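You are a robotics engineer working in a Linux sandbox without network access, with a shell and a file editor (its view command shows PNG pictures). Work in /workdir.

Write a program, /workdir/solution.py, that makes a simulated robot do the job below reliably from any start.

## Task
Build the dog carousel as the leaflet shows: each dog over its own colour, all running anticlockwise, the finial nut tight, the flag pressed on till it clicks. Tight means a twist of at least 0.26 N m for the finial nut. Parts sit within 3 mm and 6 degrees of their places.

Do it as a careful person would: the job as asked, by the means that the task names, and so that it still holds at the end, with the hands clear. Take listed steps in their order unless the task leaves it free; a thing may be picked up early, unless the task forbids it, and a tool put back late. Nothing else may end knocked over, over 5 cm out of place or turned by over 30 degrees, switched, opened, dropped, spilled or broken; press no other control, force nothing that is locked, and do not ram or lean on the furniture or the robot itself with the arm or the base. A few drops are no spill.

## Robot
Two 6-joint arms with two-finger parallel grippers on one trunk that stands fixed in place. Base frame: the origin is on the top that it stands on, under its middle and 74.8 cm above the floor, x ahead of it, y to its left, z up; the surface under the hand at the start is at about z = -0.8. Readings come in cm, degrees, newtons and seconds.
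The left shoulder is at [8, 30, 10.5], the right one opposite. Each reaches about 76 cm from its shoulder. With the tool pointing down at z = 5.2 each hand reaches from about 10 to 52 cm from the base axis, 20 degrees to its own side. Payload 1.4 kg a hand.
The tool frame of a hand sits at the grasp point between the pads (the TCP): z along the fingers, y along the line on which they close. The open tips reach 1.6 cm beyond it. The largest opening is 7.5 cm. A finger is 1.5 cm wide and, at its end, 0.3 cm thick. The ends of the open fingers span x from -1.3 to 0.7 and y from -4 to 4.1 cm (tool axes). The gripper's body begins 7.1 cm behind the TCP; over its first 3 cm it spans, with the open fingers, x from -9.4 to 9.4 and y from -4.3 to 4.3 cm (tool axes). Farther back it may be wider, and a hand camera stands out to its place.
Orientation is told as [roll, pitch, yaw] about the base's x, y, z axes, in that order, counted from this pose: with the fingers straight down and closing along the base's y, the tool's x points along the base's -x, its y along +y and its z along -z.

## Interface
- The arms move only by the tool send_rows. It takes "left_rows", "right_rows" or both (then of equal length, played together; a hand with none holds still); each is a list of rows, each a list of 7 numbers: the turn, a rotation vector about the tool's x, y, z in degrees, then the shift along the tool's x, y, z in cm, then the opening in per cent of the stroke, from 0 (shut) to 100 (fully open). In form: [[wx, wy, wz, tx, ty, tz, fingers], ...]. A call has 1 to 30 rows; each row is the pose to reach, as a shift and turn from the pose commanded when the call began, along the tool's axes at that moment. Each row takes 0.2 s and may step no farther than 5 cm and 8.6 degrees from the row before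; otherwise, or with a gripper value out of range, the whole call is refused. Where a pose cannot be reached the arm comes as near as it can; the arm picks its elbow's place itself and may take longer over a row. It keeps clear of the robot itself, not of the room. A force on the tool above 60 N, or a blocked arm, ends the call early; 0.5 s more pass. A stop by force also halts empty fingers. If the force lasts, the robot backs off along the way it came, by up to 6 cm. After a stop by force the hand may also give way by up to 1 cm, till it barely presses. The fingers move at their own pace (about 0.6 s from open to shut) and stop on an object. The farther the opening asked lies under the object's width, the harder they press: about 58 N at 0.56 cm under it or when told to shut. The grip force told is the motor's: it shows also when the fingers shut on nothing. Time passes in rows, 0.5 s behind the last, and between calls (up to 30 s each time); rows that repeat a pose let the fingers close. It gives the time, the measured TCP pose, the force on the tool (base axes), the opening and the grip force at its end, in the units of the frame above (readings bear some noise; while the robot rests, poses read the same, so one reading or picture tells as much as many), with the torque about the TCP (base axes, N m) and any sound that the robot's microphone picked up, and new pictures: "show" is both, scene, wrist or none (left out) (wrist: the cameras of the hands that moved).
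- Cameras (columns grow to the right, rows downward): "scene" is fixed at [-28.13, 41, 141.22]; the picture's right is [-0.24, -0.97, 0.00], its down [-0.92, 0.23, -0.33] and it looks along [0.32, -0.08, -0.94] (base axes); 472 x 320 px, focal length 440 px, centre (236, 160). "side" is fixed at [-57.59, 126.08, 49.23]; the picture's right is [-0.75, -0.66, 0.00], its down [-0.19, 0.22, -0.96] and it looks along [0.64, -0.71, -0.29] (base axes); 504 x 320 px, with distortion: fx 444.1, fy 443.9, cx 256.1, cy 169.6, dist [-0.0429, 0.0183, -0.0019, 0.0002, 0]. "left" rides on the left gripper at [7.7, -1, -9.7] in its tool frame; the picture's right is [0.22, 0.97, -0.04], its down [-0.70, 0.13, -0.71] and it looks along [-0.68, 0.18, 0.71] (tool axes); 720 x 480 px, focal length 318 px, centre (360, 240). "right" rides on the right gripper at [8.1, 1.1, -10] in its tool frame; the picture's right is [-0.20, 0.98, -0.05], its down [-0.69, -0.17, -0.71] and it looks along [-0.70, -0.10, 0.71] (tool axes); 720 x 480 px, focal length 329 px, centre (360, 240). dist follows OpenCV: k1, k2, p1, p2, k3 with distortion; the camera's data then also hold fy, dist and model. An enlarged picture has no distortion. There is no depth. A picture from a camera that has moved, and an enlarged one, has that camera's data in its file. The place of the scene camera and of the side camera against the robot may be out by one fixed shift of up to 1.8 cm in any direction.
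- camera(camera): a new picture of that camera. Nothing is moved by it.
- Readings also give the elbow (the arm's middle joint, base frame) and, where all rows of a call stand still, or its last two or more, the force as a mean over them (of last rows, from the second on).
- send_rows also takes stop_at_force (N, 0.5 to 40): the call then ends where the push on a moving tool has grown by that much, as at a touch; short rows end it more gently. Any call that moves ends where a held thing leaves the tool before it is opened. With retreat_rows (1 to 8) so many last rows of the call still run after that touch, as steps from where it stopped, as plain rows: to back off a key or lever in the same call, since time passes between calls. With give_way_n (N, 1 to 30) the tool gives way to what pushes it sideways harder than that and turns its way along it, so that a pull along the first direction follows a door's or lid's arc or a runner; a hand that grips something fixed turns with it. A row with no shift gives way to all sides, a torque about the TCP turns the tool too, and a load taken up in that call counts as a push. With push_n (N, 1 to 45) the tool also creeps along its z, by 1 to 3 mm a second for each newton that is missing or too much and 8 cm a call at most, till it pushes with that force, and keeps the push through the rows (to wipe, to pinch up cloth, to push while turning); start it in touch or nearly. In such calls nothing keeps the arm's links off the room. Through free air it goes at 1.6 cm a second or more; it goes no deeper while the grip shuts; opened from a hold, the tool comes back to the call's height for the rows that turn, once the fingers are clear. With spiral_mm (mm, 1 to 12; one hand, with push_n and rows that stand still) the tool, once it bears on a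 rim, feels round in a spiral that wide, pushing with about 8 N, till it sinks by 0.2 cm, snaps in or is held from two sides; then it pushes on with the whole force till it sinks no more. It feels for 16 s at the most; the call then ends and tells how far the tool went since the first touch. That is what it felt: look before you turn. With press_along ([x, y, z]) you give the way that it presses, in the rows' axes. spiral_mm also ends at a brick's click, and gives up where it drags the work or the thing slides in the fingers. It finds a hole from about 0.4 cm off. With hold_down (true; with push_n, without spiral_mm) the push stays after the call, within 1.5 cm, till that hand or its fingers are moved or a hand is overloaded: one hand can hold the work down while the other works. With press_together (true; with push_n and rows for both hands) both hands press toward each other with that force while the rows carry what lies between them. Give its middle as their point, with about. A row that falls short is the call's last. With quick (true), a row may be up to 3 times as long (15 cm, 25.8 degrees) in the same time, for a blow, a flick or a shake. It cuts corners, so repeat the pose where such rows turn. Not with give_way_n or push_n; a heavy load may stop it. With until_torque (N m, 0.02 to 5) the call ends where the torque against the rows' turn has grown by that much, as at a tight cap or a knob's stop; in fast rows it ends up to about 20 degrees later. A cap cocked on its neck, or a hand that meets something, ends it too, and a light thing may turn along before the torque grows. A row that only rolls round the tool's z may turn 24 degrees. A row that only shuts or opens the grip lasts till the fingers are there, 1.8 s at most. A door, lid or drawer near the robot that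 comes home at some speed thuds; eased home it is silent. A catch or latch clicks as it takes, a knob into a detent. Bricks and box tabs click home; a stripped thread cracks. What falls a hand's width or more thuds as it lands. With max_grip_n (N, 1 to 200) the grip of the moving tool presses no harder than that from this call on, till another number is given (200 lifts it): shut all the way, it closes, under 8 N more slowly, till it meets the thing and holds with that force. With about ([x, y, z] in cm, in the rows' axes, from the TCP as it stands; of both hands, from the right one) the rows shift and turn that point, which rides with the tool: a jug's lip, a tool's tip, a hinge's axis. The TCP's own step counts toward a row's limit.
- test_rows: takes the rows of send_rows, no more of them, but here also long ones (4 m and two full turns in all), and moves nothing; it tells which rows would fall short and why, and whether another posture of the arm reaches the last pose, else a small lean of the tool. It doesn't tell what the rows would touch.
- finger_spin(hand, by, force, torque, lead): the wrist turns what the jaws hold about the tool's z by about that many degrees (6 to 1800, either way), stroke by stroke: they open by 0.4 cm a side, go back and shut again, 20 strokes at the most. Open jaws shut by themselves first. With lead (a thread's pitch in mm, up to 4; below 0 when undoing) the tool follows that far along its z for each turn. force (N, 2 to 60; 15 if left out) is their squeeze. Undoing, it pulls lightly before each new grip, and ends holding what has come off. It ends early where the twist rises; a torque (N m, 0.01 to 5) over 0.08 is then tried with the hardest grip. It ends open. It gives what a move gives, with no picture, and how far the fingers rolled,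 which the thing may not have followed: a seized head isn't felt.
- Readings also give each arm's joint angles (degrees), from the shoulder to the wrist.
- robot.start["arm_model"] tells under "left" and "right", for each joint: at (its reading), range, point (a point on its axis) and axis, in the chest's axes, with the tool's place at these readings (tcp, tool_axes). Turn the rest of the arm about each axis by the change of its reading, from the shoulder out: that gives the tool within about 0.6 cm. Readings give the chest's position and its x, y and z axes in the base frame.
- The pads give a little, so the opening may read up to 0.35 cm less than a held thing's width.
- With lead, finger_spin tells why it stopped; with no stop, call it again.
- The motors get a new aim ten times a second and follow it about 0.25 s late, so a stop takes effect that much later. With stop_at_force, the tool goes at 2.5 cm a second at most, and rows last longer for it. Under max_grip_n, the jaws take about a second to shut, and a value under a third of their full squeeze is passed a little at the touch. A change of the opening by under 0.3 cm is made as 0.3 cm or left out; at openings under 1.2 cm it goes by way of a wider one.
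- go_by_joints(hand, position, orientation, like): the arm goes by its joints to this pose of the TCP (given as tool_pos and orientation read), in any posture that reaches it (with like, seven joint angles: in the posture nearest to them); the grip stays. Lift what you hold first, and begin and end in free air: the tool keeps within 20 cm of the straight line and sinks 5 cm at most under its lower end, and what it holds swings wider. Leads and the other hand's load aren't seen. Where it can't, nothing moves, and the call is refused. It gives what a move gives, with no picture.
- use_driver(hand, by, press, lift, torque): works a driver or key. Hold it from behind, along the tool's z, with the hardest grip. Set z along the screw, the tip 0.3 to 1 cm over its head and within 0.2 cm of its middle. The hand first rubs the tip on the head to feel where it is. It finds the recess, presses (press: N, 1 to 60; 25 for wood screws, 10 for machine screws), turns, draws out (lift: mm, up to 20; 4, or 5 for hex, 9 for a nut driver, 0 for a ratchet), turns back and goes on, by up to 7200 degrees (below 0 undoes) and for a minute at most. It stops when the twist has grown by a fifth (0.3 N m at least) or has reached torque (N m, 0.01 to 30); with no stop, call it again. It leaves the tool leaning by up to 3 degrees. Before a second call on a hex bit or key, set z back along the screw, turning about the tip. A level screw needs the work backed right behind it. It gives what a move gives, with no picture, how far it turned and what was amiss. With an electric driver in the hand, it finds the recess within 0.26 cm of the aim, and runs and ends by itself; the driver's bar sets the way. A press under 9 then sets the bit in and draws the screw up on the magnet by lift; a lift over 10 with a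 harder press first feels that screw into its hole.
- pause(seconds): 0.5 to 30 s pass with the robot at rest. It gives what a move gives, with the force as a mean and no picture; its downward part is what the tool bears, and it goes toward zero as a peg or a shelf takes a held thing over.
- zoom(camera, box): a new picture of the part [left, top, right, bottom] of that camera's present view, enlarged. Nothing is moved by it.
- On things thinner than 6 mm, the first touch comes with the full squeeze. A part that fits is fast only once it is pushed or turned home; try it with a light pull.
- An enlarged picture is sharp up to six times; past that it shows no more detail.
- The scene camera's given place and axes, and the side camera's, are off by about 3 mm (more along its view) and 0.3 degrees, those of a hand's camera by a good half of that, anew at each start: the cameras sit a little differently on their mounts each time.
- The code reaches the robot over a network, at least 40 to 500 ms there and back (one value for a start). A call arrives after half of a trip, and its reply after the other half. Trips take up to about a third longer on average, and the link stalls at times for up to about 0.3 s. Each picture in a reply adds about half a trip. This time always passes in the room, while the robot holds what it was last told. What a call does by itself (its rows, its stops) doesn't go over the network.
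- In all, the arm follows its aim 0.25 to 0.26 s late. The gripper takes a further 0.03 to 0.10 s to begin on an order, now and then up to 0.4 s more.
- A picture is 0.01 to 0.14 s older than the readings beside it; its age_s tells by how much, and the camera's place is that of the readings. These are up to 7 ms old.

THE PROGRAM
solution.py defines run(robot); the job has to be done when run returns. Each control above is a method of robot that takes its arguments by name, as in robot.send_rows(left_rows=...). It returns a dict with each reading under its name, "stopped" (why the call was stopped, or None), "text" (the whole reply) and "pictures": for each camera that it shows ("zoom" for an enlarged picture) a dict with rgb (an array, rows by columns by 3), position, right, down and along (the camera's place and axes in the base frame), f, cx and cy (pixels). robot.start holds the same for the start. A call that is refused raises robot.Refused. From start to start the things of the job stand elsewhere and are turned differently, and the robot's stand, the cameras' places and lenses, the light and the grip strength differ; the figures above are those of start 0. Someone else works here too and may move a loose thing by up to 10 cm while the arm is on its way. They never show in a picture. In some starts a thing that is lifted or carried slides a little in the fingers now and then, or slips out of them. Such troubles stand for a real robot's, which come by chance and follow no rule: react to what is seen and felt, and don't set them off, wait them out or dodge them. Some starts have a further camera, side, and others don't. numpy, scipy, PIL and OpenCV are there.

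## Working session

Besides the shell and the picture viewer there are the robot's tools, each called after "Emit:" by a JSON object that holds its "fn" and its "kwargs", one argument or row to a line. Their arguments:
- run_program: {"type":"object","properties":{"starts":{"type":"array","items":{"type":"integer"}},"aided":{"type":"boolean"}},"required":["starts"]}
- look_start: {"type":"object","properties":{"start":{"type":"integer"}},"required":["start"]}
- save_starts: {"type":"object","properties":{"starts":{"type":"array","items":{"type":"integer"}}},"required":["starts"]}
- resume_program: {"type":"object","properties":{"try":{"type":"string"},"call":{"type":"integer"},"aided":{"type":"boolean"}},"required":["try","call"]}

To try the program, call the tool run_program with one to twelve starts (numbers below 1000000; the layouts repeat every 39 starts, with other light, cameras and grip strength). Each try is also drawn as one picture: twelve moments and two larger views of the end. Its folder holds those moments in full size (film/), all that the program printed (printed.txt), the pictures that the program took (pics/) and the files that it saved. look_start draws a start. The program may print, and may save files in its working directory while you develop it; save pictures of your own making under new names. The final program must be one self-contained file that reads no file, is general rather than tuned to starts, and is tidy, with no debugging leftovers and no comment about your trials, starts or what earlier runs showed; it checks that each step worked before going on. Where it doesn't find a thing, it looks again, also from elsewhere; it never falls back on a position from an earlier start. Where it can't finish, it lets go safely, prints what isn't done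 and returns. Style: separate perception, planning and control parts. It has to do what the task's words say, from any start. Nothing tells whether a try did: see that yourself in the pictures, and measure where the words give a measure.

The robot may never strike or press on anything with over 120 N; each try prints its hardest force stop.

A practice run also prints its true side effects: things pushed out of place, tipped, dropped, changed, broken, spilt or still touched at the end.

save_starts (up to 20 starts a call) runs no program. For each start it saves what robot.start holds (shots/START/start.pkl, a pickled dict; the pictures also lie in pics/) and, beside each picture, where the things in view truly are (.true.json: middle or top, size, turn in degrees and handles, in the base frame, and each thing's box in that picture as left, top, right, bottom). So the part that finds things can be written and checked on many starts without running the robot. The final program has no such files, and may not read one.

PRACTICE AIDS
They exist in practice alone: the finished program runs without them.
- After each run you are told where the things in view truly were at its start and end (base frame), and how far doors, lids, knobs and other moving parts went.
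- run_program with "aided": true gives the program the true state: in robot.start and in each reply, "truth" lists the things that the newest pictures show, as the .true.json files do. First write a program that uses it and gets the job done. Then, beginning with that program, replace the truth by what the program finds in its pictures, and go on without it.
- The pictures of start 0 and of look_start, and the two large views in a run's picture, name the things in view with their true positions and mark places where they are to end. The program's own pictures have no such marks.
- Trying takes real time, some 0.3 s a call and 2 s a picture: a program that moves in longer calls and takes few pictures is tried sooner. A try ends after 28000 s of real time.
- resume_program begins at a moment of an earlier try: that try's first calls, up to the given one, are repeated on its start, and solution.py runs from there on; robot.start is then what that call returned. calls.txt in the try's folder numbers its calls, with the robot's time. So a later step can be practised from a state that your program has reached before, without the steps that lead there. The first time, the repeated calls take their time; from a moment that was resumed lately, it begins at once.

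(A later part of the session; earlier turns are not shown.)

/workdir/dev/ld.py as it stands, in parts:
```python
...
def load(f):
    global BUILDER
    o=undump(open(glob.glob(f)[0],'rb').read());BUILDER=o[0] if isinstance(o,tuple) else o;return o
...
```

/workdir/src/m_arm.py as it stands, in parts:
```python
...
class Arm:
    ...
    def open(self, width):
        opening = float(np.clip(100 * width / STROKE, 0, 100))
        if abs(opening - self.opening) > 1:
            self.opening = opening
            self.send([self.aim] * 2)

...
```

```bash
cd /workdir && cat src/c_vision.py; cat exp/dbg.py dev/ld.py
```

```text
# ======================================================================================
# Perception: taking pictures and measuring with them
# ======================================================================================

SEARCH_ORDER = ("deck", "ceiling", "roof", "column", "rack", "foot", *DOGS, "nut", "flag", "pole")
ARM_ERROR = np.array([0.3, 0.3, 0.3, 0.2, 0.2, 0.2])
GRIP_PLAY = np.array([1.0, 2.0, 1.0, 0.12, 0.08, 0.12])
SEAT_PLAY = {"pole": [1.5, 1.5, 0, 0.04, 0.04, 0.1], "flag": [3, 3, 10, 0.04, 0.04, 0.2],
             **dict.fromkeys(DOGS, [2, 2, 6, 0.12, 0.12, 0.2])}
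SNUG = [0.3, 0.3, 0, 0.03, 0.03, 0.2]
SEEN, CLEARLY_SEEN = 0.33, 0.6  # shares of the edges of a thing that are found in a picture


class Calibration:
    """Kalman filter for what an arm's readings leave out: joint offsets, base shift, camera shift, survey scale."""

    def __init__(self, arm, pivot, scale_spread):
        self.arm, self.pivot, self.state = arm, pivot, np.zeros(13)
        self.covariance = np.diag([1, 1, 1, 4, 3, 4.5, 1.5, 1.5, 1, 0.17, 0.17, 0.17, scale_spread]) ** 2

    def _tool(self, state, joints):
        tool = shifted(self.arm.nominal.forward(joints + state[:6]) @ pose(state[9:12]), state[6:9])
        return shifted(tool, state[12] * (tool[:3, 3] - self.pivot))

    def expected(self, joints):
        """The tool pose that the hand camera should tell, and its derivative by the state."""
        tool = self._tool(self.state, joints)
        return tool, np.stack([twist(self._tool(self.state + e, joints), tool) * 1e3 for e in np.eye(13) / 1e3], 1)

    def doubt(self, slope):
        return slope @ self.covariance @ slope.T + np.diag(ARM_ERROR ** 2)

    def update(self, joints, seen, information):
        tool, slope = self.expected(joints)
        gain = self.covariance @ slope.T @ np.linalg.inv(self.doubt(slope) + np.linalg.inv(information + 1e-3 * np.eye(6)))
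        self.state = self.state + gain @ twist(seen, tool)
        self.covariance = self.covariance - gain @ slope @ self.covariance
        self.arm.kinematics.offsets = self.state[:6]
        self.arm.kinematics.base = self.arm.nominal.base + self.state[6:9]


class Eyes:
    def __init__(self, robot, world, arms):
        self.robot, self.world, self.arms = robot, world, arms
        self.cameras = robot.start["pictures"]
        scene = self.cameras["scene"]
        self.overhead = Picture.told(scene)
        self.palettes = {"scene": Palette.from_whites(scene["rgb"]), **{arm.name: Palette() for arm in arms}}
        self.table_colours = {arm.name: np.zeros((0, 3)) for arm in arms}
        self.album = []

    def scene(self, earlier=None):
        """A sharp picture from the scene camera and the mask of what the arms hide; earlier fills that in."""
        whole = self.robot.camera(camera="scene")["pictures"]["scene"]
        height, width = np.array(whole["rgb"].shape[:2]) / 3
        tiles = [self._zoom("scene", [x * width, y * height, (x + 1) * width, (y + 1) * height])
                 for x in range(3) for y in range(3)]
        picture = Picture(stitched(whole, tiles, 3), self.palettes["scene"], self.overhead)
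        hidden = covered(picture, np.vstack([arm.spheres() for arm in self.arms]) + [0, 0, 0, 2.5])
        if earlier:
            other, other_hidden = earlier
            both, fill = ~hidden & ~other_hidden, hidden & ~other_hidden
            picture.rgb[fill] = other.rgb[fill] * np.median((picture.rgb[both] + 1) / (other.rgb[both] + 1), 0)
            hidden &= other_hidden
        return picture, hidden

    def hand(self, arm, around=None):
        """A picture from a hand camera, enlarged to show just the given points."""
        tool = arm.where()
        if around is None:
            data = self.robot.camera(camera=arm.name)["pictures"][arm.name]
        else:
            data = self._enlarged(arm.name, tool @ arm.lens, around)
        screen = np.vstack([other.screen() for other in self.arms])
        return Picture(data, self.palettes[arm.name], tool @ arm.lens, [Link(tool[:3, 3], ARM_ERROR)], screen)

    def glance(self, parts):
        """A picture from the scene camera, enlarged to show just these things."""
        data = self._enlarged("scene", self.overhead, self.world.outline(*parts))
        screen = np.vstack([arm.screen(1.5) for arm in self.arms])
        link = Link(parts[0].where()[:3, 3], [0.1, 0.1, 0.1, 0.15, 0.15, 0])
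        return Picture(data, self.palettes["scene"], self.overhead, [link], screen)

    def _enlarged(self, camera, frame, points):
        whole, local = self.cameras[camera], place(inverse(frame), points)
        centre = np.array([whole["cx"], whole["cy"]], float)
        flat = np.clip(whole["f"] * local[:, :2] / np.maximum(local[:, 2:], 0.1) / centre, -1, 1)
        half = np.clip(np.ptp(flat, axis=0).max() / 2 + 0.03, 1 / 6, 0.99)
        middle = 1 + np.clip((flat.min(0) + flat.max(0)) / 2, half - 1, 1 - half)
        return self._zoom(camera, [*(middle - half) * centre, *(middle + half) * centre])

    def _zoom(self, camera, box):
        return self.robot.zoom(camera=camera, box=[float(v) for v in box])["pictures"]["zoom"]

    def figures(self, links):
        """Figures of all known parts. links maps parts and arms to their links; what they move is fitted."""
        return {part: Figure(part.kind, part.where(), self.world.scale, links.get(part.parent, []) + links.get(part, []),
                             part in links or part.parent in links)
                for part in self.world.all() if part.known()}

    def lay_out(self, picture, hidden):
        """Finds the deck, the table's colour, the leaflets, the loose parts and what else lies about."""
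        world = self.world
        deck = Search(picture, world.table, (5, -40), (65, 85), hidden).deck(world.scale, 0.03)
        if deck is None:
            return False
        world.deck.put(deck.now())
        world.resize(deck.size())
        middle = deck.now()[:3, 3]
        before = middle + [r * heading(a) for r in range(9, 24, 2) for a in range(90, 271, 6)]
        colours = picture.sample(picture.project(before)[0][None])[0]
        picture.palette.table = np.median(colours[np.argsort(hue_of(colours)[1])[len(colours) // 4:]], 0)
        search = self.search(picture, hidden)
        world.fixtures = search.leaflets(middle)
        self.find(search)
        world.clutter = [search.clutter()]
        world.area = cv2.convexHull(np.float32([part.where()[:2, 3] + 4 * heading(a)[:2]
                                                for part in world.things() for a in range(0, 360, 45)]))[:, 0]
        return True

    def search(self, picture, hidden=None):
        middle = self.world.deck.where()[:2, 3] if self.world.area is None else self.world.area.mean(0)
        if hidden is None:
            hidden = covered(picture, np.vstack([arm.screen(0) for arm in self.arms]))
        search = Search(picture, self.world.table, middle - [55, 60], middle + [35, 60], hidden)
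        search.walls = self.world.fixtures
        return search

    def find(self, search):
        """Looks for the things whose places are unknown: on the table, and on the deck if they were over it."""
        world = self.world
        search.take(self.figures({}).values())
        for part in [part for kind in SEARCH_ORDER for part in world.all(kind) if part.frame is None]:
            if part is world.deck:
                figure = self._find_deck(search)
            elif part is world.rack:
                figure = search.rack(world.scale, np.array([pole.frame[:3, 3] for pole in world.on(part)]) / world.scale)
            else:
                fell = part.last is not None and part.last[2, 3] > world.table + DECK_TOP
                levels = world.table + world.scale * np.array([0, DECK_TOP][:1 + fell])
                figure = next(filter(None, (search.part(part.kind, world.scale, level, part.mistaken, part.last)
                                            for level in levels)), None)
            if figure:
                part.put(figure.now())
                search.take(f for f in self.figures({part: []}).values() if f.fitted)

    def _find_deck(self, search):
        world = self.world
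        lids = world.built("roof") or world.built("ceiling")
        if not lids:
            return search.deck(world.scale, 0)
        lid = search.part(lids[0].kind, world.scale, world.table + lids[0].frame[2, 3])
        return lid and Figure("deck", pose([*lid.now()[:2, 3], world.table], world.deck.last[:3, :3]), world.scale)

    def check(self, picture, parts):
        """Forgets the places of those things that a picture should show but does not. Tells whether all are there."""
        gone = False
        for part in parts:
            figures = self.figures({part: [sliding(part.kind, part.where(), self.world.scale, 2, 0.2)]}).values()
            fit = Fit([picture], list(figures))
            fit.set_state(0 * fit.state())
            fit.refine((4, 2.5))
            if sum(figure.expected for figure in figures) > 25 and support_of(figures) < 0.6 * SEEN:
                part.lose()
                gone = True
        return not gone

    def calibrate(self, calibration):
        """Takes one look with a hand camera at the known things, and learns from it where the hand truly is."""
        arm = calibration.arm
        tool, slope = calibration.expected(arm.joints)
        picture = self.hand(arm)
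        picture.frame, picture.links = tool @ arm.lens, [Link(tool[:3, 3], np.linalg.cholesky(1.5 * calibration.doubt(slope)))]
        self._balance(arm, picture)
        figures = list(self.figures({part: [] for part in self.world.on(None) if part is not self.world.rack}).values())
        Fit([picture], figures).explore(5, 1500).refine((10, 6, 4))
        tool, loose = moved(tool, picture.links), 10 * ARM_ERROR
        picture.rest([Link(tool[:3, 3], loose)])
        fit = Fit([picture], figures).refine((4, 3, 2.5))
        if sum(figure.found for figure in figures) < 80 or support_of(figures) < 0.5:
            return False
        calibration.update(arm.joints, moved(tool, picture.links), fit.information / np.outer(loose, loose))
        picture.rest([])
        self.album.append(picture)
        return True

    def _balance(self, arm, picture):
        """Sets a hand camera's colour balance so that the table looks as it does to the scene camera."""
        clutter, table = self.world.clutter[0], self.palettes["scene"].table
        pixels, depth = picture.project(clutter.plan.point(np.argwhere(clutter.apart > 3)[::7], self.world.table))
        raw = picture.sample(pixels[None])[0][picture.shows(pixels) & (depth > 3)] / picture.palette.gain
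        raw = raw[(raw.max(1) > 0.55 * picture.level) & (raw.max(1) < 250)]
        seen = self.table_colours[arm.name] = np.vstack([self.table_colours[arm.name], raw / raw.sum(1, keepdims=True)])
        if len(seen) > 20:
            palette = self.palettes[arm.name] = Palette(table / np.median(seen, 0), table)
            picture.rgb, picture.palette = picture.rgb * palette.gain / picture.palette.gain, palette

    def adopt(self, calibration):
        """Takes over the camera shift and the true scale that a calibration has found."""
        factor, pivot = 1 / (1 + calibration.state[12]), calibration.pivot

        def true(frame):
            return shifted(frame, (factor - 1) * (frame[:3, 3] - pivot))

        calibration.arm.lens = shifted(calibration.arm.lens, calibration.state[9:12])
        self.overhead = true(self.overhead)
        self.world.resize(self.world.scale * factor)
        for item in self.album + [part for part in self.world.on(None) if part.known()]:
            item.frame = true(item.frame)

    def review(self):
        """Makes the loose parts' poses exact with the pictures of the calibration, which show them from many sides."""
        for part in self.world.on(None):
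            views = [(p, *p.project(part.where()[:3, 3])) for p in self.album if part.known()]
            near = sorted((view for view in views if view[0].shows(view[1], 25) and view[2] > 5), key=lambda v: v[2])
            if near:
                self.identify(part, [view[0] for view in near[:5]])
        self.album = []

    def identify(self, part, pictures):
        """Settles from near views whether a thing on the table is the part, and how it lies."""
        frame, scale = part.where(), self.world.scale
        guesses = self._headings(part)
        support = self._refit(part, guesses, pictures, 0.25)
        if part in self.world.parts and (support < 0.55 or frame[2, 2] < 0.95):
            spot = pictures[0].project(place(frame, middle_of(part.kind) * scale))[0]
            level = place(frame, outline_points(part.kind, 0.1) * scale)[:, 2].min()
            guesses = [part.where()] + [g for _, g in self.search(pictures[0]).guesses(part.kind, scale, [spot], level)[:4]]
            support = self._refit(part, guesses, pictures, 0.25)
        part.sure = support > SEEN

    def locate(self, part, pictures, doubt=0.4):
        """The pose of a part in terms of the arm that took the first picture, or None if it is not where it was."""
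        base = part.parent or part
        if self._refit(base, [base.where()], pictures, doubt) < SEEN:
            base.lose()
            return None
        if part.parent and not self.inspect(part, pictures):
            part.sure = False
            return None
        return inverse(pictures[0].links[0].motion()) @ part.where()

    def inspect(self, part, pictures, guesses=()):
        """Measures how a part sits on the deck or in the rack. Tells whether it was seen."""
        def links(frame):
            return {part.parent: [], part: [Link(frame[:3, 3], SEAT_PLAY.get(part.kind, SNUG))]}

        support, figures = self._fit(part, [part.where(), *guesses], pictures, links, 1)
        if support > SEEN:
            part.put(figures[part].now(), part.parent)
        return support > SEEN

    def measure(self, part, pictures, doubt):
        """Fits the held part and the deck together. Gives the motion from there to the arm's terms, or None."""
        world, arm, carrier = self.world, part.parent, self.world.carrier(part.kind)

        def links(_):
            return {carrier: [Link(carrier.where()[:3, 3], SEAT_PLAY.get(carrier.kind, SNUG))], arm: pictures[0].links,
                    world.deck: [sliding("deck", world.deck.where(), world.scale, 1.5 * doubt, 0.15 * doubt)],
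                    part: [Link.along(arm.where() @ pose(PAD), doubt * GRIP_PLAY)]}

        support, figures = self._fit(part, self._headings(part)[:1 + (doubt > 1)], pictures, links, 3)
        if min(support, support_of([figures[world.deck], figures[carrier]]), 1.5 * figures[carrier].support()) < SEEN:
            return None
        to_arm = inverse(pictures[0].links[0].motion())
        part.put(to_arm @ figures[part].now(), arm)
        for thing in (world.deck, carrier):
            thing.put(figures[thing].now(), thing.parent)
        return to_arm

    def _headings(self, part):
        """The part's pose, and for a dog also the pose with head and tail exchanged."""
        middle = middle_of(part.kind) * self.world.scale
        return [part.where()] + [part.where() @ turned_about(np.eye(4), middle, 180 * UP)] * (part.kind in DOGS)

    def _refit(self, part, guesses, pictures, doubt):
        """Fits a thing on the table anew. Gives the share of its edges that were found."""
        def links(frame):
            angle = 50 * doubt / max(SHAPES[part.kind][0][0].bound, 2.5)
            return {part: [sliding(part.kind, frame, self.world.scale, angle, doubt)]}

        support, figures = self._fit(part, guesses, pictures, links, 3)
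        if support > SEEN:
            part.put(figures[part].now())
        return support

    def _fit(self, part, guesses, pictures, links, rounds):
        """Fits a part from several guesses of its pose. Gives the support and the figures of the best fit."""
        results, frame = [], part.frame
        for guess, roaming in [(guess, rounds) for guess in guesses] + [(guesses[0], 0)]:
            if not roaming and max(result[0] for result in results) > CLEARLY_SEEN:
                break
            part.put(guess, part.parent)
            figures = self.figures(links(guess))
            fit = Fit(pictures, list(figures.values()))
            fit.set_state(0 * fit.state())
            fit.explore(roaming, 500).refine()
            support = support_of([figures[thing] for thing in [part] + self.world.on(part)])
            results.append((support - 0.05 * (guess is not guesses[0]), figures, fit, fit.state()))
        support, figures, fit, state = max(results, key=lambda result: result[0])
        fit.set_state(state)
        part.frame = frame
        return support, figures


import sys, pickle, time, io, base64, zlib, traceback, os
np.set_printoptions(precision=2, suppress=True, linewidth=220)
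G = globals()
OUT = G.get("OUT", "")


class Tap:
    def __init__(s, robot, n=0):
        s.r, s.n, s.start, s.Refused, s.log, s.t0, s.c0 = robot, n, robot.start, robot.Refused, [], time.time(), time.process_time()
        s.f = open(OUT + "log.txt", "w", 1); s.g = open(OUT + "moves.txt", "w", 1)

    def __getattr__(s, name):
        def call(**kw):
            r = getattr(s.r, name)(**kw); s.n += 1
            s.log.append((s.n, name, kw, {k: v for k, v in r.items() if k not in ("pictures", "scene", "left", "right", "side", "zoom")}))
            extra = [l for l in r["text"].split("\n") if l and not l.startswith(("left_", "right_", "chest", "time_s")) and "f, cx and cy" not in l and "joints allow" not in l]
            if extra and name not in ("camera", "zoom"): say("  >", name, " | ".join(extra)[:300])
            return r
        return call


def say(*a):
    print(f"[{TAP.n} {time.time() - TAP.t0:.0f}s c{time.process_time() - TAP.c0:.0f}]", *a, file=TAP.f)


class Pk(pickle.Pickler):
    def persistent_id(s, o):
        if isinstance(o, Tap): return "TAP"
        if isinstance(o, type) and G.get(o.__name__) is o and o.__module__ == Tap.__module__: return o.__name__


class Up(pickle.Unpickler):
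    def persistent_load(s, k): return G[k]


def dump(o, name):
    b = io.BytesIO(); Pk(b).dump(o); open(OUT + name, "wb").write(zlib.compress(b.getvalue(), 1))


def undump(b): return Up(io.BytesIO(zlib.decompress(b))).load()


def overlay(p, figs, text=""):
    im = np.ascontiguousarray(np.clip(p.rgb[..., ::-1] * 150 / p.level, 0, 255).astype(np.uint8))
    if any(f.fitted for f in figs):
        e = Edges(p, figs)
        if len(e.owner):
            u = p.project(e.points())[0]; m, st = e.search(u, 5)
            for a, b, c in zip(u, m, st):
                cv2.circle(im, tuple(np.round(a * 16).astype(int).tolist()), 16, (0, 255, 0) if abs(b) < 1.8 and c > .2 else (0, 0, 255) if c > .2 else (255, 0, 255), -1, cv2.LINE_AA, 4)
    cv2.putText(im, text, (4, 18), 0, .6, (0, 255, 255), 2)
    return im


def hook(cls, name, before=None, after=None):
    cls = G.get(cls); f = getattr(cls, name, None)
    if f is None: return
    def g(s, *a, **k):
        m = before(s, *a, **k) if before else None
        r = f(s, *a, **k)
        if after: after(s, m, r, *a, **k)
        return r
    setattr(cls, name, g)


LAST = {}
hook("Fit", "refine", after=lambda s, m, r, *a: LAST.update(fit=s))


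def shot(tag):
    fit = LAST["fit"]
    for k, p in enumerate(fit.pictures[:3]):
        cv2.imwrite(f"{OUT}o{TAP.n:04d}_{tag}_{k}.jpg", overlay(p, fit.figures, f"{TAP.n} {tag}"), [1, 88])


def sup(f): return f"{f.found}/{f.expected}"
def at(F): return f"{F[:3, 3]}y{bearing(F[:3, 0]):.0f}" + (f"t{angle_between(F[:3, 2], UP):.1f}" if F[2, 2] < .99999 else "")
def snap(tag): return lambda s, *a, **k: dump((BUILDER, a, k), f"s{TAP.n:04d}_{tag}.pk")
def mv(m): return "None" if m is None else f"{m.arm.name} w{m.width:.1f} lean{angle_between(m.tool[:3, 2], -UP):.0f} q{m.arm.kinematics.joints(m.tool).round()} drop{m.drop:.1f} c{m.cost:.1f} {'' if m.final else 'RELAY ' + at(m.target)}"


def _lay(s, m, r, p, hidden):
    say("layout", r, f"scale {s.world.scale:.3f}", "missing", [q.kind for q in s.world.all() if q.frame is None], "deck", at(s.world.deck.where()) if r else "")
    cv2.imwrite(f"{OUT}o{TAP.n:04d}_layout.jpg", overlay(p, list(s.figures({None: []}).values())))
hook("Eyes", "lay_out", after=_lay)
def _cal(s, m, r, c):
    F = LAST["fit"].figures; say("look", c.arm.name, r, sum(f.found for f in F), f"{support_of(F):.2f}", c.arm.joints.round(), c.state[:12], f"{100 * c.state[12]:.2f}%"); shot("cal")
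hook("Eyes", "calibrate", after=_cal)
def _fit(s, m, r, part, guesses, ps, *a):
    F = r[1]; who = sys._getframe(2).f_code.co_name; own = [F[p] for p in [part] + s.world.on(part)]
    msg = f"  {who} {part.kind} {r[0]:.2f} n{sum(f.expected for f in own)} g{len(guesses)} p{len(ps)} d{twist(F[part].now(), moved(part.where(), ps[0].links if who == 'measure' else []))}"
    if who == "measure": msg += f" deck {sup(F[s.world.deck])}{twist(F[s.world.deck].now(), s.world.deck.frame)[2:5]}" + (f" pole {sup(F[s.world.carrier(part.kind)])}" if part.kind in DOGS + ("flag",) else "")
    if who == "inspect" and part.parent is s.world.deck: msg += f" seat{twist(F[part].now(), s.world.seat(part))[[2, 5]]}"
    elif ps[0].links: msg += f" hand{ps[0].links[0].value()[3:6]}"
    say(msg); LAST["fit"] = Fit(ps, list(F.values())); shot(who.strip("_")[:3] + "_" + part.kind)
hook("Eyes", "_fit", after=_fit)
hook("Builder", "aim", snap("aim"))
hook("Builder", "sight", snap("sight"))
def _adv(s, part):
    say("== ADVANCE", part.kind, "held" if part.holder() else part.parent.kind if part.parent else ""); dump(s, f"k{TAP.n:04d}_{part.kind}.pk")
    if G.get("STOP") and STOP(s, part): raise KeyboardInterrupt
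hook("Builder", "advance", _adv)
hook("Builder", "choose", lambda s, part, move: say("plan", part.kind, at(part.where()), mv(move)))
hook("Part", "lose", lambda s: say("!! LOSE", s.kind, sys._getframe(2).f_code.co_name, "sure" if s.sure else ""))
hook("Eyes", "find", lambda s, search: [p for p in s.world.all() if p.frame is None], lambda s, m, r, search: say("  find", *[f"{p.kind} {at(p.where()) if p.known() else None}" for p in m]))
hook("Arm", "press", after=lambda s, m, r, tools, forces, **k: say(f"  press {np.ravel(forces)[-1]:.0f} F{s.force} T{s.torque} err{twist(s.where(), tools[-1])[2:]}", r or ""))
hook("Arm", "shut", after=lambda s, m, r, *a: say("  shut", s.width, s.reply.get(s.name + "_grip_force")))
hook("Arm", "lower", lambda s, *a, **k: TAP.n, lambda s, m, r, *a, **k: say(f"  lower {TAP.n - m} calls, short {r:.2f} F{s.force}"))
hook("Mover", "watcher", after=lambda s, m, r, arm, point, *a, **k: say("  watcher", r and (r.joints.round(), (r.where() @ r.lens)[:3, 3] - point)))
hook("Trouble", "__init__", lambda s, *a: say("!! TROUBLE", *a))
hook("Arm", "line", lambda s, tool, *a, **k: LAST.update(line=tool), lambda *a, **k: LAST.update(line=None))
def _send(s, m, r, aims, **k):
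    T = LAST.get("line")
    print(TAP.n, s.name[0], len(aims), "at", s.where()[:3, 3], "trail", twist(s.aim, s.reading)[3:], "err", twist(s.where(), T) if T is not None else "", "F", s.force, "T", s.torque, "w", s.width, file=TAP.g)
hook("Arm", "send", after=_send)
hook("Builder", "__init__", lambda s, robot: G.update(BUILDER=s))

plain_run = run


def go_on(B):
    try: B.build()
    except Trouble as t: print("Giving up", t)
    B.retire(); print([p.name for p in B.world.parts if not p.done])


def run(robot):
    global TAP, BUILDER
    TAP = Tap(robot, G.get("RESUME_AT", 0))
    try:
        if "RESUME" in G:
            BUILDER = undump(base64.b64decode(RESUME)); G.get("resumed", go_on)(BUILDER)
        else:
            G.get("main", plain_run)(TAP)
    except KeyboardInterrupt: pass
    except Exception:
        say(traceback.format_exc()); print(traceback.format_exc()[-400:])
    finally:
        say("END"); dump(BUILDER, f"k{TAP.n:04d}_end.pk"); pickle.dump(TAP.log, open(OUT + "calls.pkl", "wb"))
        print(f"calls {TAP.n} wall {time.time() - TAP.t0:.0f} cpu {time.process_time() - TAP.c0:.0f}")
exec(open('/workdir/dev/lib.py').read().replace("exec(open('/workdir/exp/base.py').read().replace('def run(','def xrun('))","import pickle,time;DOWN=POINTING_DOWN"))
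OUT='/tmp/x/';exec(compile(open('/workdir/exp/dbg.py').read(),'/workdir/exp/dbg.py','exec'))
class _R: start=None;Refused=Exception
TAP=Tap(_R);TAP.f=sys.stdout
def load(f):
    global BUILDER
    o=undump(open(glob.glob(f)[0],'rb').read());BUILDER=o[0] if isinstance(o,tuple) else o;return o
import json
def repic(d,n,B):
    """the hand picture of call n, with the arms set as they were"""
    L=pickle.load(open(d+'/calls.pkl','rb'))
    for k,name,kw,r in L:
        if k>=n: break
        for A in B.arms:
            if A.name+'_rows' in kw: A._read(r)
    P=[c[0] for c in L if c[1] in('camera','zoom')];f=sorted(glob.glob(d+'/pics/*.png'),key=lambda f:int(f.split('/')[-1].split('_')[0]))[P.index(n)-len(P)];data=json.load(open(f[:-4]+'.json'));data['rgb']=cv2.imread(f)[...,::-1]
    class R:
        def camera(s,camera):return {'pictures':{camera:data}}
    B.eyes.robot=R();return B.eyes.hand(B.arms[kw['camera']=='right'])
```

```bash
cd /workdir && cat src/b_shapes.py | head -150; sed -n 1,140p src/c_fit.py; cat dev/lg dev/yaw.py
```

```text
# ======================================================================================
# Perception: what the parts look like (sizes at scale 1; the kit's own scale is measured)
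# ======================================================================================

DOGS = ("red", "orange", "yellow", "green", "blue", "purple")
PAINTS = {  # hue, its tolerance, saturation
    "red": (2, 14, 0.67), "orange": (23, 13, 0.73), "yellow": (49, 13, 0.73), "green": (131, 28, 0.43),
    "blue": (-138, 20, 0.62), "purple": (-96, 20, 0.5), "gold": (43, 14, 0.6), "teal": (-175, 22, 0.55),
    "pink": (-19, 22, 0.39), "wood": (36, 16, 0.38), "wine": (-5, 22, 0.6), "cream": (48, 0, 0.15),
    "white": (0, 0, 0.05), "steel": (0, 0, 0.05), "dark": (0, 0, 0), "stripes": (0, 0, 0),
    "gilt": (43, 14, 0.6),
}
PAINT = {name: index for index, name in enumerate(PAINTS)}
NOTHING = -1

DECK_RADIUS, DECK_TOP, RING, SPOT, SOCKET = 7.5, 2.17, 5.7, 1.2, 0.36
MAST_RADIUS, STUD_RADIUS, STUD_BOTTOM, MAST_TOP, BORE = 0.4, 0.29, 18.2, 19.3, 0.43
FOOT_RADIUS, FOOT_HEIGHT = 2.49, 0.95
COLUMN_RADIUS, COLUMN_HEIGHT = 1.7, 9.57
POLE_RADIUS, POLE_LENGTH, POLE_SEAT, BEAD_RADIUS, BEAD_BOTTOM, BEAD_TOP = 0.35, 11.8, 0.5, 0.59, 3.0, 3.95
RACK_PITCH, RACK_HALF, RACK_TOP = 3.8, (5.2, 3.3), 2.0
CEILING_RADIUS, CEILING_SEAT, CEILING_TOP, KNOB_RADIUS, KNOB_TOP = 7.5, 1.0, 1.5, 1.48, 3.19
ROOF_RADIUS, HUB_RADIUS, HUB_BOTTOM, HUB_TOP = 6.97, 1.29, 3.4, 4.92
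NUT_RADIUS, NUT_SIDE, NUT_SHOULDER, PEG_RADIUS, NUT_TOP = 1.38, 1.37, 1.68, 0.29, 2.6
CAP_RADIUS, CAP_HEIGHT, STAFF_RADIUS, FLAG_TOP = 0.79, 1.3, 0.13, 4.2
PENNANT = [(0.12, 2.8), (2.4, 3.45), (0.12, 4.1)]
DOG_HALF, DOG_BELLY, DOG_BACK, DOG_HOLE = 0.6, 0.85, 2.03, 0.37
DOG_OUTLINE = [(-1.77, 0), (-1.1, 0), (-1.1, 0.15), (-1.2, 0.33), (-1.14, 0.78), (-1.05, 0.85), (0.89, 0.85),
               (1.02, 0), (1.67, 0), (1.67, 0.15), (1.49, 0.32), (1.4, 1.0), (1.55, 1.2), (1.6, 1.45), (1.55, 1.72),
               (1.75, 2.08), (1.94, 2.16), (2.37, 2.07), (2.55, 2.15), (2.61, 2.33), (2.52, 2.53), (2.17, 2.65),
               (1.92, 2.92), (1.62, 3.0), (1.32, 2.9), (1.09, 2.62), (0.79, 2.04), (-1.23, 2.02), (-1.58, 1.9),
               (-1.83, 2.1), (-2.03, 2.62), (-2.15, 2.67), (-2.27, 2.55), (-2.06, 1.95), (-1.76, 1.6),
               (-1.76, 1.3), (-1.63, 1.03)]


class Lathe:
    """A turned surface: (radius, height, paint of the band that starts here), outside on the right."""

    def __init__(self, profile):
        self.r, self.z = (np.array([p[k] for p in profile], float) for k in (0, 1))
        self.paint = np.array([PAINT[p[2]] for p in profile[:-1]])
        self.middle = UP * (self.z.min() + self.z.max()) / 2
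        self.bound = np.hypot(self.r, self.z - self.middle[2]).max() + 0.01

    def hit(self, eye, rays):
        """Distance along each ray to the surface, and the paint there."""
        r0, z0, dr, dz = self.r[:-1], self.z[:-1], np.diff(self.r), np.diff(self.z)
        flat = dz == 0
        slope = dr / np.where(flat, 1.0, dz)
        x, y, z = (rays[:, k, None] for k in range(3))
        at_eye = r0 + slope * (eye[2] - z0)
        a = x * x + y * y - (slope * z) ** 2
        b = eye[0] * x + eye[1] * y - at_eye * slope * z
        c = eye[0] ** 2 + eye[1] ** 2 - at_eye ** 2
        with np.errstate(invalid="ignore", divide="ignore"):
            t = (z0 - eye[2]) / z
            share = (np.hypot(eye[0] + t * x, eye[1] + t * y) - r0) / dr
            best = np.where(flat & (share >= 0) & (share <= 1) & (t > 0), t, np.inf)
            root = np.sqrt(b * b - a * c)
            for t in ((-b - root) / a, (-b + root) / a):
                share = (eye[2] + t * z - z0) / dz
                best = np.where(~flat & (share >= 0) & (share <= 1) & (t > 0) & (t < best), t, best)
        return best.min(1), self.paint[best.argmin(1)]

    def edges(self, eye, step):
        """Points and tangents on the rims and on the outline seen from eye."""
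        points, tangents = [], []
        for r, z in zip(self.r, self.z):
            if r > 0:
                a = np.linspace(0, 2 * math.pi, max(int(2 * math.pi * r / step), 6), endpoint=False) + z
                points.append(np.stack([r * np.cos(a), r * np.sin(a), 0 * a + z], 1))
                tangents.append(np.stack([-np.sin(a), np.cos(a), 0 * a], 1))
        away, towards = math.hypot(eye[0], eye[1]), math.atan2(eye[1], eye[0])
        for r, z, dr, dz in zip(self.r, self.z, np.diff(self.r), np.diff(self.z)):
            cosine = (r + dr / dz * (eye[2] - z)) / max(away, 1e-6) if dz > 0 else 2.0
            count = int(round(math.hypot(dr, dz) / step + 0.3))
            if abs(cosine) < 1 and count:
                share = (np.arange(count)[:, None] + 0.5) / count
                for a in (towards - math.acos(cosine), towards + math.acos(cosine)):
                    along = np.array([dr * math.cos(a), dr * math.sin(a), dz])
                    points.append([r * math.cos(a), r * math.sin(a), z] + share * along)
                    tangents.append(unit(along) + 0 * share)
        return np.vstack(points), np.vstack(tangents)


class Plate:
    """A flat figure in the x-z plane, thick along y."""

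    GRID = 60.0

    def __init__(self, outline, half, paint):
        self.outline, self.half, self.paint = np.array(outline, float), half, PAINT[paint]
        self.corner = self.outline.min(0) - 0.1
        self.middle = np.insert((self.outline.min(0) + self.outline.max(0)) / 2, 1, 0.0)
        self.bound = norm([*np.ptp(self.outline, axis=0) / 2, half]) + 0.01
        cells = (self.outline - self.corner) * self.GRID
        self.inside = np.zeros(tuple((cells.max(0) + 6).astype(int)[::-1]), np.uint8)
        cv2.fillPoly(self.inside, [np.round(cells - 0.5).astype(np.int32)], 1)

    def hit(self, eye, rays):
        low = np.array([self.corner[0], -self.half, self.corner[1]])
        high = np.array([self.outline[:, 0].max(), self.half, self.outline[:, 1].max()])
        safe = np.where(np.abs(rays) < 1e-9, 1e-9, rays)
        first, last = (low - eye) / safe, (high - eye) / safe
        enter, leave = np.minimum(first, last).max(1), np.maximum(first, last).min(1)
        depth = np.full(len(rays), np.inf)
        through = np.flatnonzero((enter < leave) & (enter > 0))
        t = enter[through, None] + (leave - enter)[through, None] * np.linspace(0, 1, 40)
        x, z = (((eye[k] + t * rays[through, k, None] - low[k]) * self.GRID).astype(int) for k in (0, 2))
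        depth[through] = np.where(self.inside[z, x] > 0, t, np.inf).min(1)
        return depth, np.full(len(rays), self.paint)

    def edges(self, eye, step):
        closed = np.vstack([self.outline, self.outline[:1]])
        sides = np.diff(closed, axis=0)
        run = np.concatenate([[0], np.cumsum(np.linalg.norm(sides, axis=1))])
        at = np.arange(step / 2, run[-1], step)
        flat = np.stack([np.interp(at, run, closed[:, 0]), 0 * at, np.interp(at, run, closed[:, 1])], 1)
        along = np.insert(unit(sides)[np.searchsorted(run, at) - 1], 1, 0.0, axis=1)
        points, tangents = [flat + [0, self.half, 0], flat - [0, self.half, 0]], [along, along]
        sight = self.outline - eye[[0, 2]]
        facing = sides[:, 0] * sight[:, 1] - sides[:, 1] * sight[:, 0] > 0
        count = int(2 * self.half / step + 0.5)
        for x, z in self.outline[facing != np.roll(facing, 1)] if count else []:
            points.append([[x, self.half * ((2 * k + 1) / count - 1), z] for k in range(count)])
            tangents.append([[0, 1, 0]] * count)
        return np.vstack(points), np.vstack(tangents)


def banded(radius, heights, paints):
    return [(radius, z, paint) for z, paint in zip(heights, itertools.cycle(paints))]


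def make_shapes():
    """For each kind of part, its surfaces and their offsets in the part's own frame."""
    bands = [z + k for z in np.arange(4.58, 11.0, 1.2) for k in (0, 0.48)]
    bodies = {
        "deck": [(DECK_RADIUS, 0, "wine"), (DECK_RADIUS, DECK_TOP, "cream"), (0, DECK_TOP)],
        "mast": [(MAST_RADIUS, DECK_TOP, "wood"), (MAST_RADIUS, STUD_BOTTOM - 0.1, "wood"),
                 (STUD_RADIUS, STUD_BOTTOM, "steel"), (STUD_RADIUS, MAST_TOP - 0.1, "steel"),
                 (0.2, MAST_TOP, "steel"), (0, MAST_TOP)],
        "foot": [(BORE, 0, "gold"), (FOOT_RADIUS, 0, "gold"), (FOOT_RADIUS, FOOT_HEIGHT, "gilt"),
                 (0.52, FOOT_HEIGHT, "gold"), (BORE, FOOT_HEIGHT - 0.1, "gold"), (BORE, 0)],
        "column": [(0, 0, "teal")] + banded(COLUMN_RADIUS, [0, 0.55, 1.1, 8.45, 9.0], ("teal", "gold"))
        + [(COLUMN_RADIUS, COLUMN_HEIGHT, "teal"), (BORE, COLUMN_HEIGHT, "dark"), (0, COLUMN_HEIGHT)],
        "pole": [(0, 0, "white"), (0.2, 0, "white"), (POLE_RADIUS, 0.25, "white"), (POLE_RADIUS, 1.98, "gold"),
                 (POLE_RADIUS, 2.46, "white"), (POLE_RADIUS, BEAD_BOTTOM, "gold"),
                 (BEAD_RADIUS, BEAD_BOTTOM + 0.3, "gold"), (BEAD_RADIUS, BEAD_TOP, "gold"),


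# ======================================================================================
# Perception: fitting the shapes to pictures
# ======================================================================================

def hue_of(rgb):
    """Hue (degrees), saturation and value of colours."""
    r, g, b = rgb[..., 0], rgb[..., 1], rgb[..., 2]
    value = np.maximum(np.maximum(r, g), b)
    saturation = (value - np.minimum(np.minimum(r, g), b)) / (value + 6.0)
    return np.degrees(np.arctan2(0.866 * (g - b), r - (g + b) / 2)), saturation, value


def ramp(x, zero, one):
    return np.clip((x - zero) / (one - zero), 0.0, 1.0)


class Palette:
    """One camera's colour balance, and the colour of the table top under it."""

    def __init__(self, gain=(1, 1, 1), table=None):
        self.gain, self.table = np.float32(gain) / np.float32(np.mean(gain)), table

    @classmethod
    def from_whites(cls, rgb):
        rgb = np.float32(rgb).reshape(-1, 3)
        rgb = rgb[rgb.max(1) < 250]
        return cls(1 / np.median(rgb[rgb.min(1) >= np.percentile(rgb.min(1), 92)], 0))

    def bare(self, hue, saturation):
        """How much (0 to 1) colours look like the table top."""
        if self.table is None:
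            return 0 * hue
        own_hue, own, _ = hue_of(self.table)
        return np.exp(-((wrap(hue - own_hue) * own / 3.0) ** 2 + ((saturation - own) / 0.1) ** 2) ** 2)

    def likeness(self, paint, hue, saturation, value):
        """How well (0 to 1) colours suit a paint; value is 1 at the picture's usual brightness."""
        name = list(PAINTS)[paint]
        own_hue, tolerance, own = PAINTS[name]
        if name == "stripes":
            return np.maximum(*(self.likeness(PAINT[p], hue, saturation, value) for p in ("red", "cream")))
        if name == "dark":
            return ramp(value, 0.8, 0.35)
        if not tolerance:
            like = ramp(saturation, own + 0.28, own + 0.12) * ramp(value, 0.25, 0.5 if name == "steel" else 0.75)
        else:
            like = np.exp(-(wrap(hue - own_hue) / tolerance) ** 2) * ramp(value, 0.05, 0.2)
            like = like * ramp(saturation, 0.45 * own, 0.82 * own)
        if name == "wood":
            return like * ramp(saturation, own + 0.3, own + 0.15) * (1 - 0.5 * self.bare(hue, saturation))
        return like * (1 - 0.85 * self.bare(hue, saturation))


class Picture:
    """A picture with its camera. frame is where the camera is believed to be; links tell how that may be off."""

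    def __init__(self, data, palette, frame=None, links=(), screen=None):
        self.rgb = np.asarray(data["rgb"], np.float32) * palette.gain
        self.f, self.centre = float(data["f"]), np.array([data["cx"], data["cy"]], float) - 0.5
        self.frame = self.told(data) if frame is None else frame
        self.palette, self.links = palette, list(links)
        self.screen = None if screen is None else np.column_stack([place(inverse(self.frame), screen[:, :3]), screen[:, 3]])
        self.size = np.array(self.rgb.shape[1::-1])
        self.level = max(float(np.percentile(self.rgb[::8, ::8].max(-1), 70)), 40.0)

    @staticmethod
    def told(data):
        axes = np.stack([data["right"], data["down"], data["along"]], 1)
        return pose(data["position"], Rotation.from_matrix(axes).as_matrix())

    def now(self):
        return moved(self.frame, self.links)

    def rest(self, links):
        """Takes the fitted pose for the believed one, with new links."""
        self.frame, self.links = self.now(), links

    def hides(self, points):
        return screened(np.zeros(3), place(inverse(self.now()), points), self.screen)

    def project(self, points):
        local = place(inverse(self.now()), points)
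        return self.centre + self.f * local[..., :2] / np.maximum(local[..., 2:], 0.1), local[..., 2]

    def rays(self, pixels):
        flat = (np.asarray(pixels, float) - self.centre) / self.f
        return np.concatenate([flat, np.ones(flat.shape[:-1] + (1,))], -1) @ self.now()[:3, :3].T

    def on_level(self, pixels, z):
        eye, rays = self.now()[:3, 3], self.rays(pixels)
        return eye + rays * (z - eye[2]) / np.minimum(rays[..., 2:], -1e-3)

    def shows(self, pixels, border=3):
        return ((pixels >= border) & (pixels <= self.size - 1 - border)).all(-1)

    def colours(self, rgb):
        hue, saturation, value = hue_of(rgb)
        return hue, saturation, value / self.level

    def sample(self, pixels):
        pixels = pixels.astype(np.float32)
        return cv2.remap(self.rgb, pixels[..., 0], pixels[..., 1], cv2.INTER_LINEAR, borderMode=cv2.BORDER_REPLICATE)


def screened(eye, points, spheres):
    """Which points are hidden from eye by the spheres (rows of x, y, z, radius)."""
    if spheres is None or not len(points):
        return np.zeros(len(points), bool)
    far = np.linalg.norm(points - eye, axis=1, keepdims=True)
    centres = spheres[:, :3] - eye
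    along = (points - eye) / far @ centres.T
    return (((centres ** 2).sum(1) - along ** 2 < spheres[:, 3] ** 2) & (along > 2.5) & (along < far)).any(1)


def covered(picture, spheres):
    """Mask of the pixels that spheres cover."""
    width, height = picture.size
    grid = np.stack(np.meshgrid(np.linspace(0, width, 120), np.linspace(0, height, 80)), -1).reshape(-1, 2)
    eye = picture.now()[:3, 3]
    mask = screened(eye, eye + 500 * picture.rays(grid), spheres).reshape(80, 120)
    return cv2.resize(np.float32(mask), (width, height)) > 0.3


class Link:
    """An unknown small motion (turn about a pivot, shift, growth) with a Gaussian prior: spread @ N(0, 1)."""

    def __init__(self, pivot, spread):
        spread = np.asarray(spread, float)
        spread = np.diag(spread) if spread.ndim == 1 else spread
        spread = np.vstack([spread, np.zeros((7 - len(spread), spread.shape[1]))])
        self.pivot, self.spread = np.array(pivot, float), spread[:, np.abs(spread).sum(0) > 0]
        self.state = np.zeros(self.spread.shape[1])

    @classmethod
    def along(cls, frame, spread):
        """A link whose spread is told in the axes of a frame."""
        return cls(frame[:3, 3], np.kron(np.eye(2), frame[:3, :3]) * spread)

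#!/bin/bash
# lg dir pattern [width]
grep -E -- "${2:-.}" $1/log.txt | grep -E '^\[' | sed -E 's/^\[([0-9]+) [0-9]+s c[0-9]+\]/\1/; s/  +/ /g; s/\[ /[/g; s/ \]/]/g; s/([ \[-])0\./\1./g' | cut -c1-${3:-170}
"""yaw.py DIR.. : true yaw errors of the dogs over time, and final placement errors"""
import pickle,sys,numpy as np
DOGS=("red","orange","yellow","green","blue","purple")
for d in sys.argv[1:]:
    L=pickle.load(open(d+'/calls.pkl','rb'));last={};hist={k:[] for k in DOGS}
    for n,name,kw,r in L:
        T={t['name']:t for t in r.get('truth') or []}
        if 'carousel deck' not in T: continue
        D=T['carousel deck']
        for k,c in enumerate(DOGS):
            t=T.get(c+' card dog')
            if not t: continue
            p=np.array(t['centre'])-D['centre']
            if np.hypot(*p[:2])>7 or p[2]>0.5: continue
            e=(t['yaw']-D['yaw']-60*k+180)%360-180
            if not hist[c] or abs(e-hist[c][-1][1])>1.7: hist[c].append((n,round(e,1)))
    print(d)
    for c in DOGS: print('  ',c,*[f"{n}:{e:g}" for n,e in hist[c][-9:]])
```

```bash
cd /workdir && export OMP_NUM_THREADS=1 && python3 dev/yaw.py runs/031_start{3,4,6,8,10,11,13,14}; python3 - <<'E'
import pickle
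L=pickle.load(open('runs/031_start3/calls.pkl','rb'))
for n,name,kw,r in L[::-1]:
    if r.get('truth'):
        for t in r['truth'][:16]: print({k:v for k,v in t.items() if k!='box'})
        break
E
grep -n "ADVANCE" runs/031_start3/log.txt | awk '{print $1,$2,$6,$7}' | tr '\n' ';'
```

```text
runs/031_start3
   red 844:1
   orange 785:0
   yellow 707:0
   green 630:0
   blue 578:0 1304:-2
   purple
runs/031_start4
   red 763:0
   orange 713:-1
   yellow 666:0 1224:2
   green 598:0
   blue 543:0 550:8 1073:10
   purple
runs/031_start6
   red 909:0
   orange 828:1
   yellow 765:0
   green 714:-1
   blue 636:0
   purple
runs/031_start8
   red 841:0 1460:2
   orange 755:0
   yellow 699:0
   green 634:0 1311:2 1460:4
   blue 565:0 1320:2
   purple
runs/031_start10
   red 856:1
   orange 794:0 1179:-2 1223:0 1602:2
   yellow 729:-1 1299:-3 1397:-1
   green 665:0 1189:2 1330:4
   blue 614:0 1288:2
   purple
runs/031_start11
   red 867:-1
   orange 812:0
   yellow 747:0
   green 692:-1
   blue 634:0
   purple
runs/031_start13
   red 777:1
   orange 728:0
   yellow 673:0
   green 624:-1
   blue 569:0
   purple
runs/031_start14
   red 891:0
   orange 819:0 829:16
   yellow 733:0 829:-2 1167:-4
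   green 680:0 1158:2 1371:4 1508:6
   blue 598:-1 605:3 829:14
   purple
{'name': 'carousel deck', 'centre': [40.9, 51.7, 9.0], 'size': [14.6, 14.6, 18.8], 'yaw': -116.0, 'tilt': 0, 'foot_top_z': [-0.4, 18.4]}
{'name': 'column foot', 'centre': [40.9, 51.7, 2.2], 'size': [4.9, 4.9, 1.0], 'yaw': -33.0, 'tilt': 0, 'foot_top_z': [1.7, 2.7]}
{'name': 'carousel column', 'centre': [40.9, 51.7, 7.4], 'size': [3.3, 3.3, 9.4], 'yaw': 175.0, 'tilt': 0, 'foot_top_z': [2.7, 12.1]}
{'name': 'carousel ceiling', 'centre': [40.9, 51.7, 12.4], 'size': [14.7, 14.7, 3.1], 'yaw': 1.0, 'tilt': 0, 'foot_top_z': [10.9, 14.0]}
{'name': 'striped carousel roof', 'centre': [40.9, 51.7, 14.8], 'size': [13.7, 13.7, 4.8], 'yaw': -61.0, 'tilt': 0, 'foot_top_z': [12.4, 17.3]}
{'name': 'carousel pole', 'centre': [35.7, 53.9, 5.9], 'size': [1.2, 1.2, 11.5], 'yaw': -25.0, 'tilt': 3, 'foot_top_z': [0.1, 11.7]}
{'name': 'red card dog', 'centre': [35.7, 53.8, 4.7], 'size': [4.8, 1.2, 2.9], 'yaw': -115.0, 'tilt': 3, 'foot_top_z': [3.1, 6.3]}
{'name': 'carousel pole', 'centre': [40.4, 57.3, 5.9], 'size': [1.2, 1.2, 11.5], 'yaw': 97.0, 'tilt': 0, 'foot_top_z': [0.2, 11.7]}
{'name': 'orange card dog', 'centre': [36.3, 48.2, 4.7], 'size': [4.8, 1.2, 2.9], 'yaw': -56.0, 'tilt': 3, 'foot_top_z': [3.1, 6.2]}
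{'name': 'carousel pole', 'centre': [45.3, 55.1, 5.9], 'size': [1.2, 1.2, 11.5], 'yaw': 166.0, 'tilt': 3, 'foot_top_z': [0.1, 11.7]}
{'name': 'yellow card dog', 'centre': [41.6, 46.2, 4.7], 'size': [4.8, 1.2, 2.9], 'yaw': 3.0, 'tilt': 1, 'foot_top_z': [3.2, 6.2]}
{'name': 'carousel pole', 'centre': [36.2, 48.3, 5.9], 'size': [1.2, 1.2, 11.5], 'yaw': -2.0, 'tilt': 3, 'foot_top_z': [0.1, 11.7]}
{'name': 'green card dog', 'centre': [45.8, 49.7, 4.7], 'size': [4.8, 1.2, 2.9], 'yaw': 65.0, 'tilt': 3, 'foot_top_z': [3.2, 6.2]}
{'name': 'carousel pole', 'centre': [41.4, 46.2, 5.9], 'size': [1.2, 1.2, 11.5], 'yaw': 125.0, 'tilt': 1, 'foot_top_z': [0.1, 11.7]}
{'name': 'blue card dog', 'centre': [45.2, 55.2, 4.7], 'size': [4.8, 1.2, 2.9], 'yaw': 123.0, 'tilt': 3, 'foot_top_z': [3.1, 6.3]}
{'name': 'carousel pole', 'centre': [45.7, 49.5, 5.9], 'size': [1.2, 1.2, 11.5], 'yaw': -105.0, 'tilt': 3, 'foot_top_z': [0.1, 11.7]}
41:[75 165s foot ;54:[127 230s foot deck;55:[127 231s column ;67:[189 313s column deck;68:[189 314s pole rack;82:[241 374s pole deck;83:[241 375s pole rack;97:[302 448s pole deck;98:[302 449s pole rack;114:[377 535s pole deck;115:[377 536s pole rack;129:[428 602s pole deck;130:[428 602s pole rack;144:[481 671s pole deck;145:[481 672s pole rack;159:[535 745s pole deck;160:[535 746s blue ;172:[582 804s blue deck;173:[582 805s green ;185:[637 881s green deck;186:[637 882s yellow ;192:[663 915s yellow ;204:[715 990s yellow deck;205:[715 991s orange ;211:[744 1025s orange ;223:[796 1087s orange deck;224:[796 1088s red ;236:[858 1167s red deck;237:[858 1167s purple ;249:[911 1249s purple deck;250:[911 1251s ceiling ;262:[964 1316s ceiling deck;263:[964 1316s roof ;275:[1024 1397s roof deck;276:[1024 1398s nut ;290:[1069 1489s nut deck;467:[1382 2595s flag ;473:[1412 2624s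 flag ;486:[1466 2712s flag deck;
```

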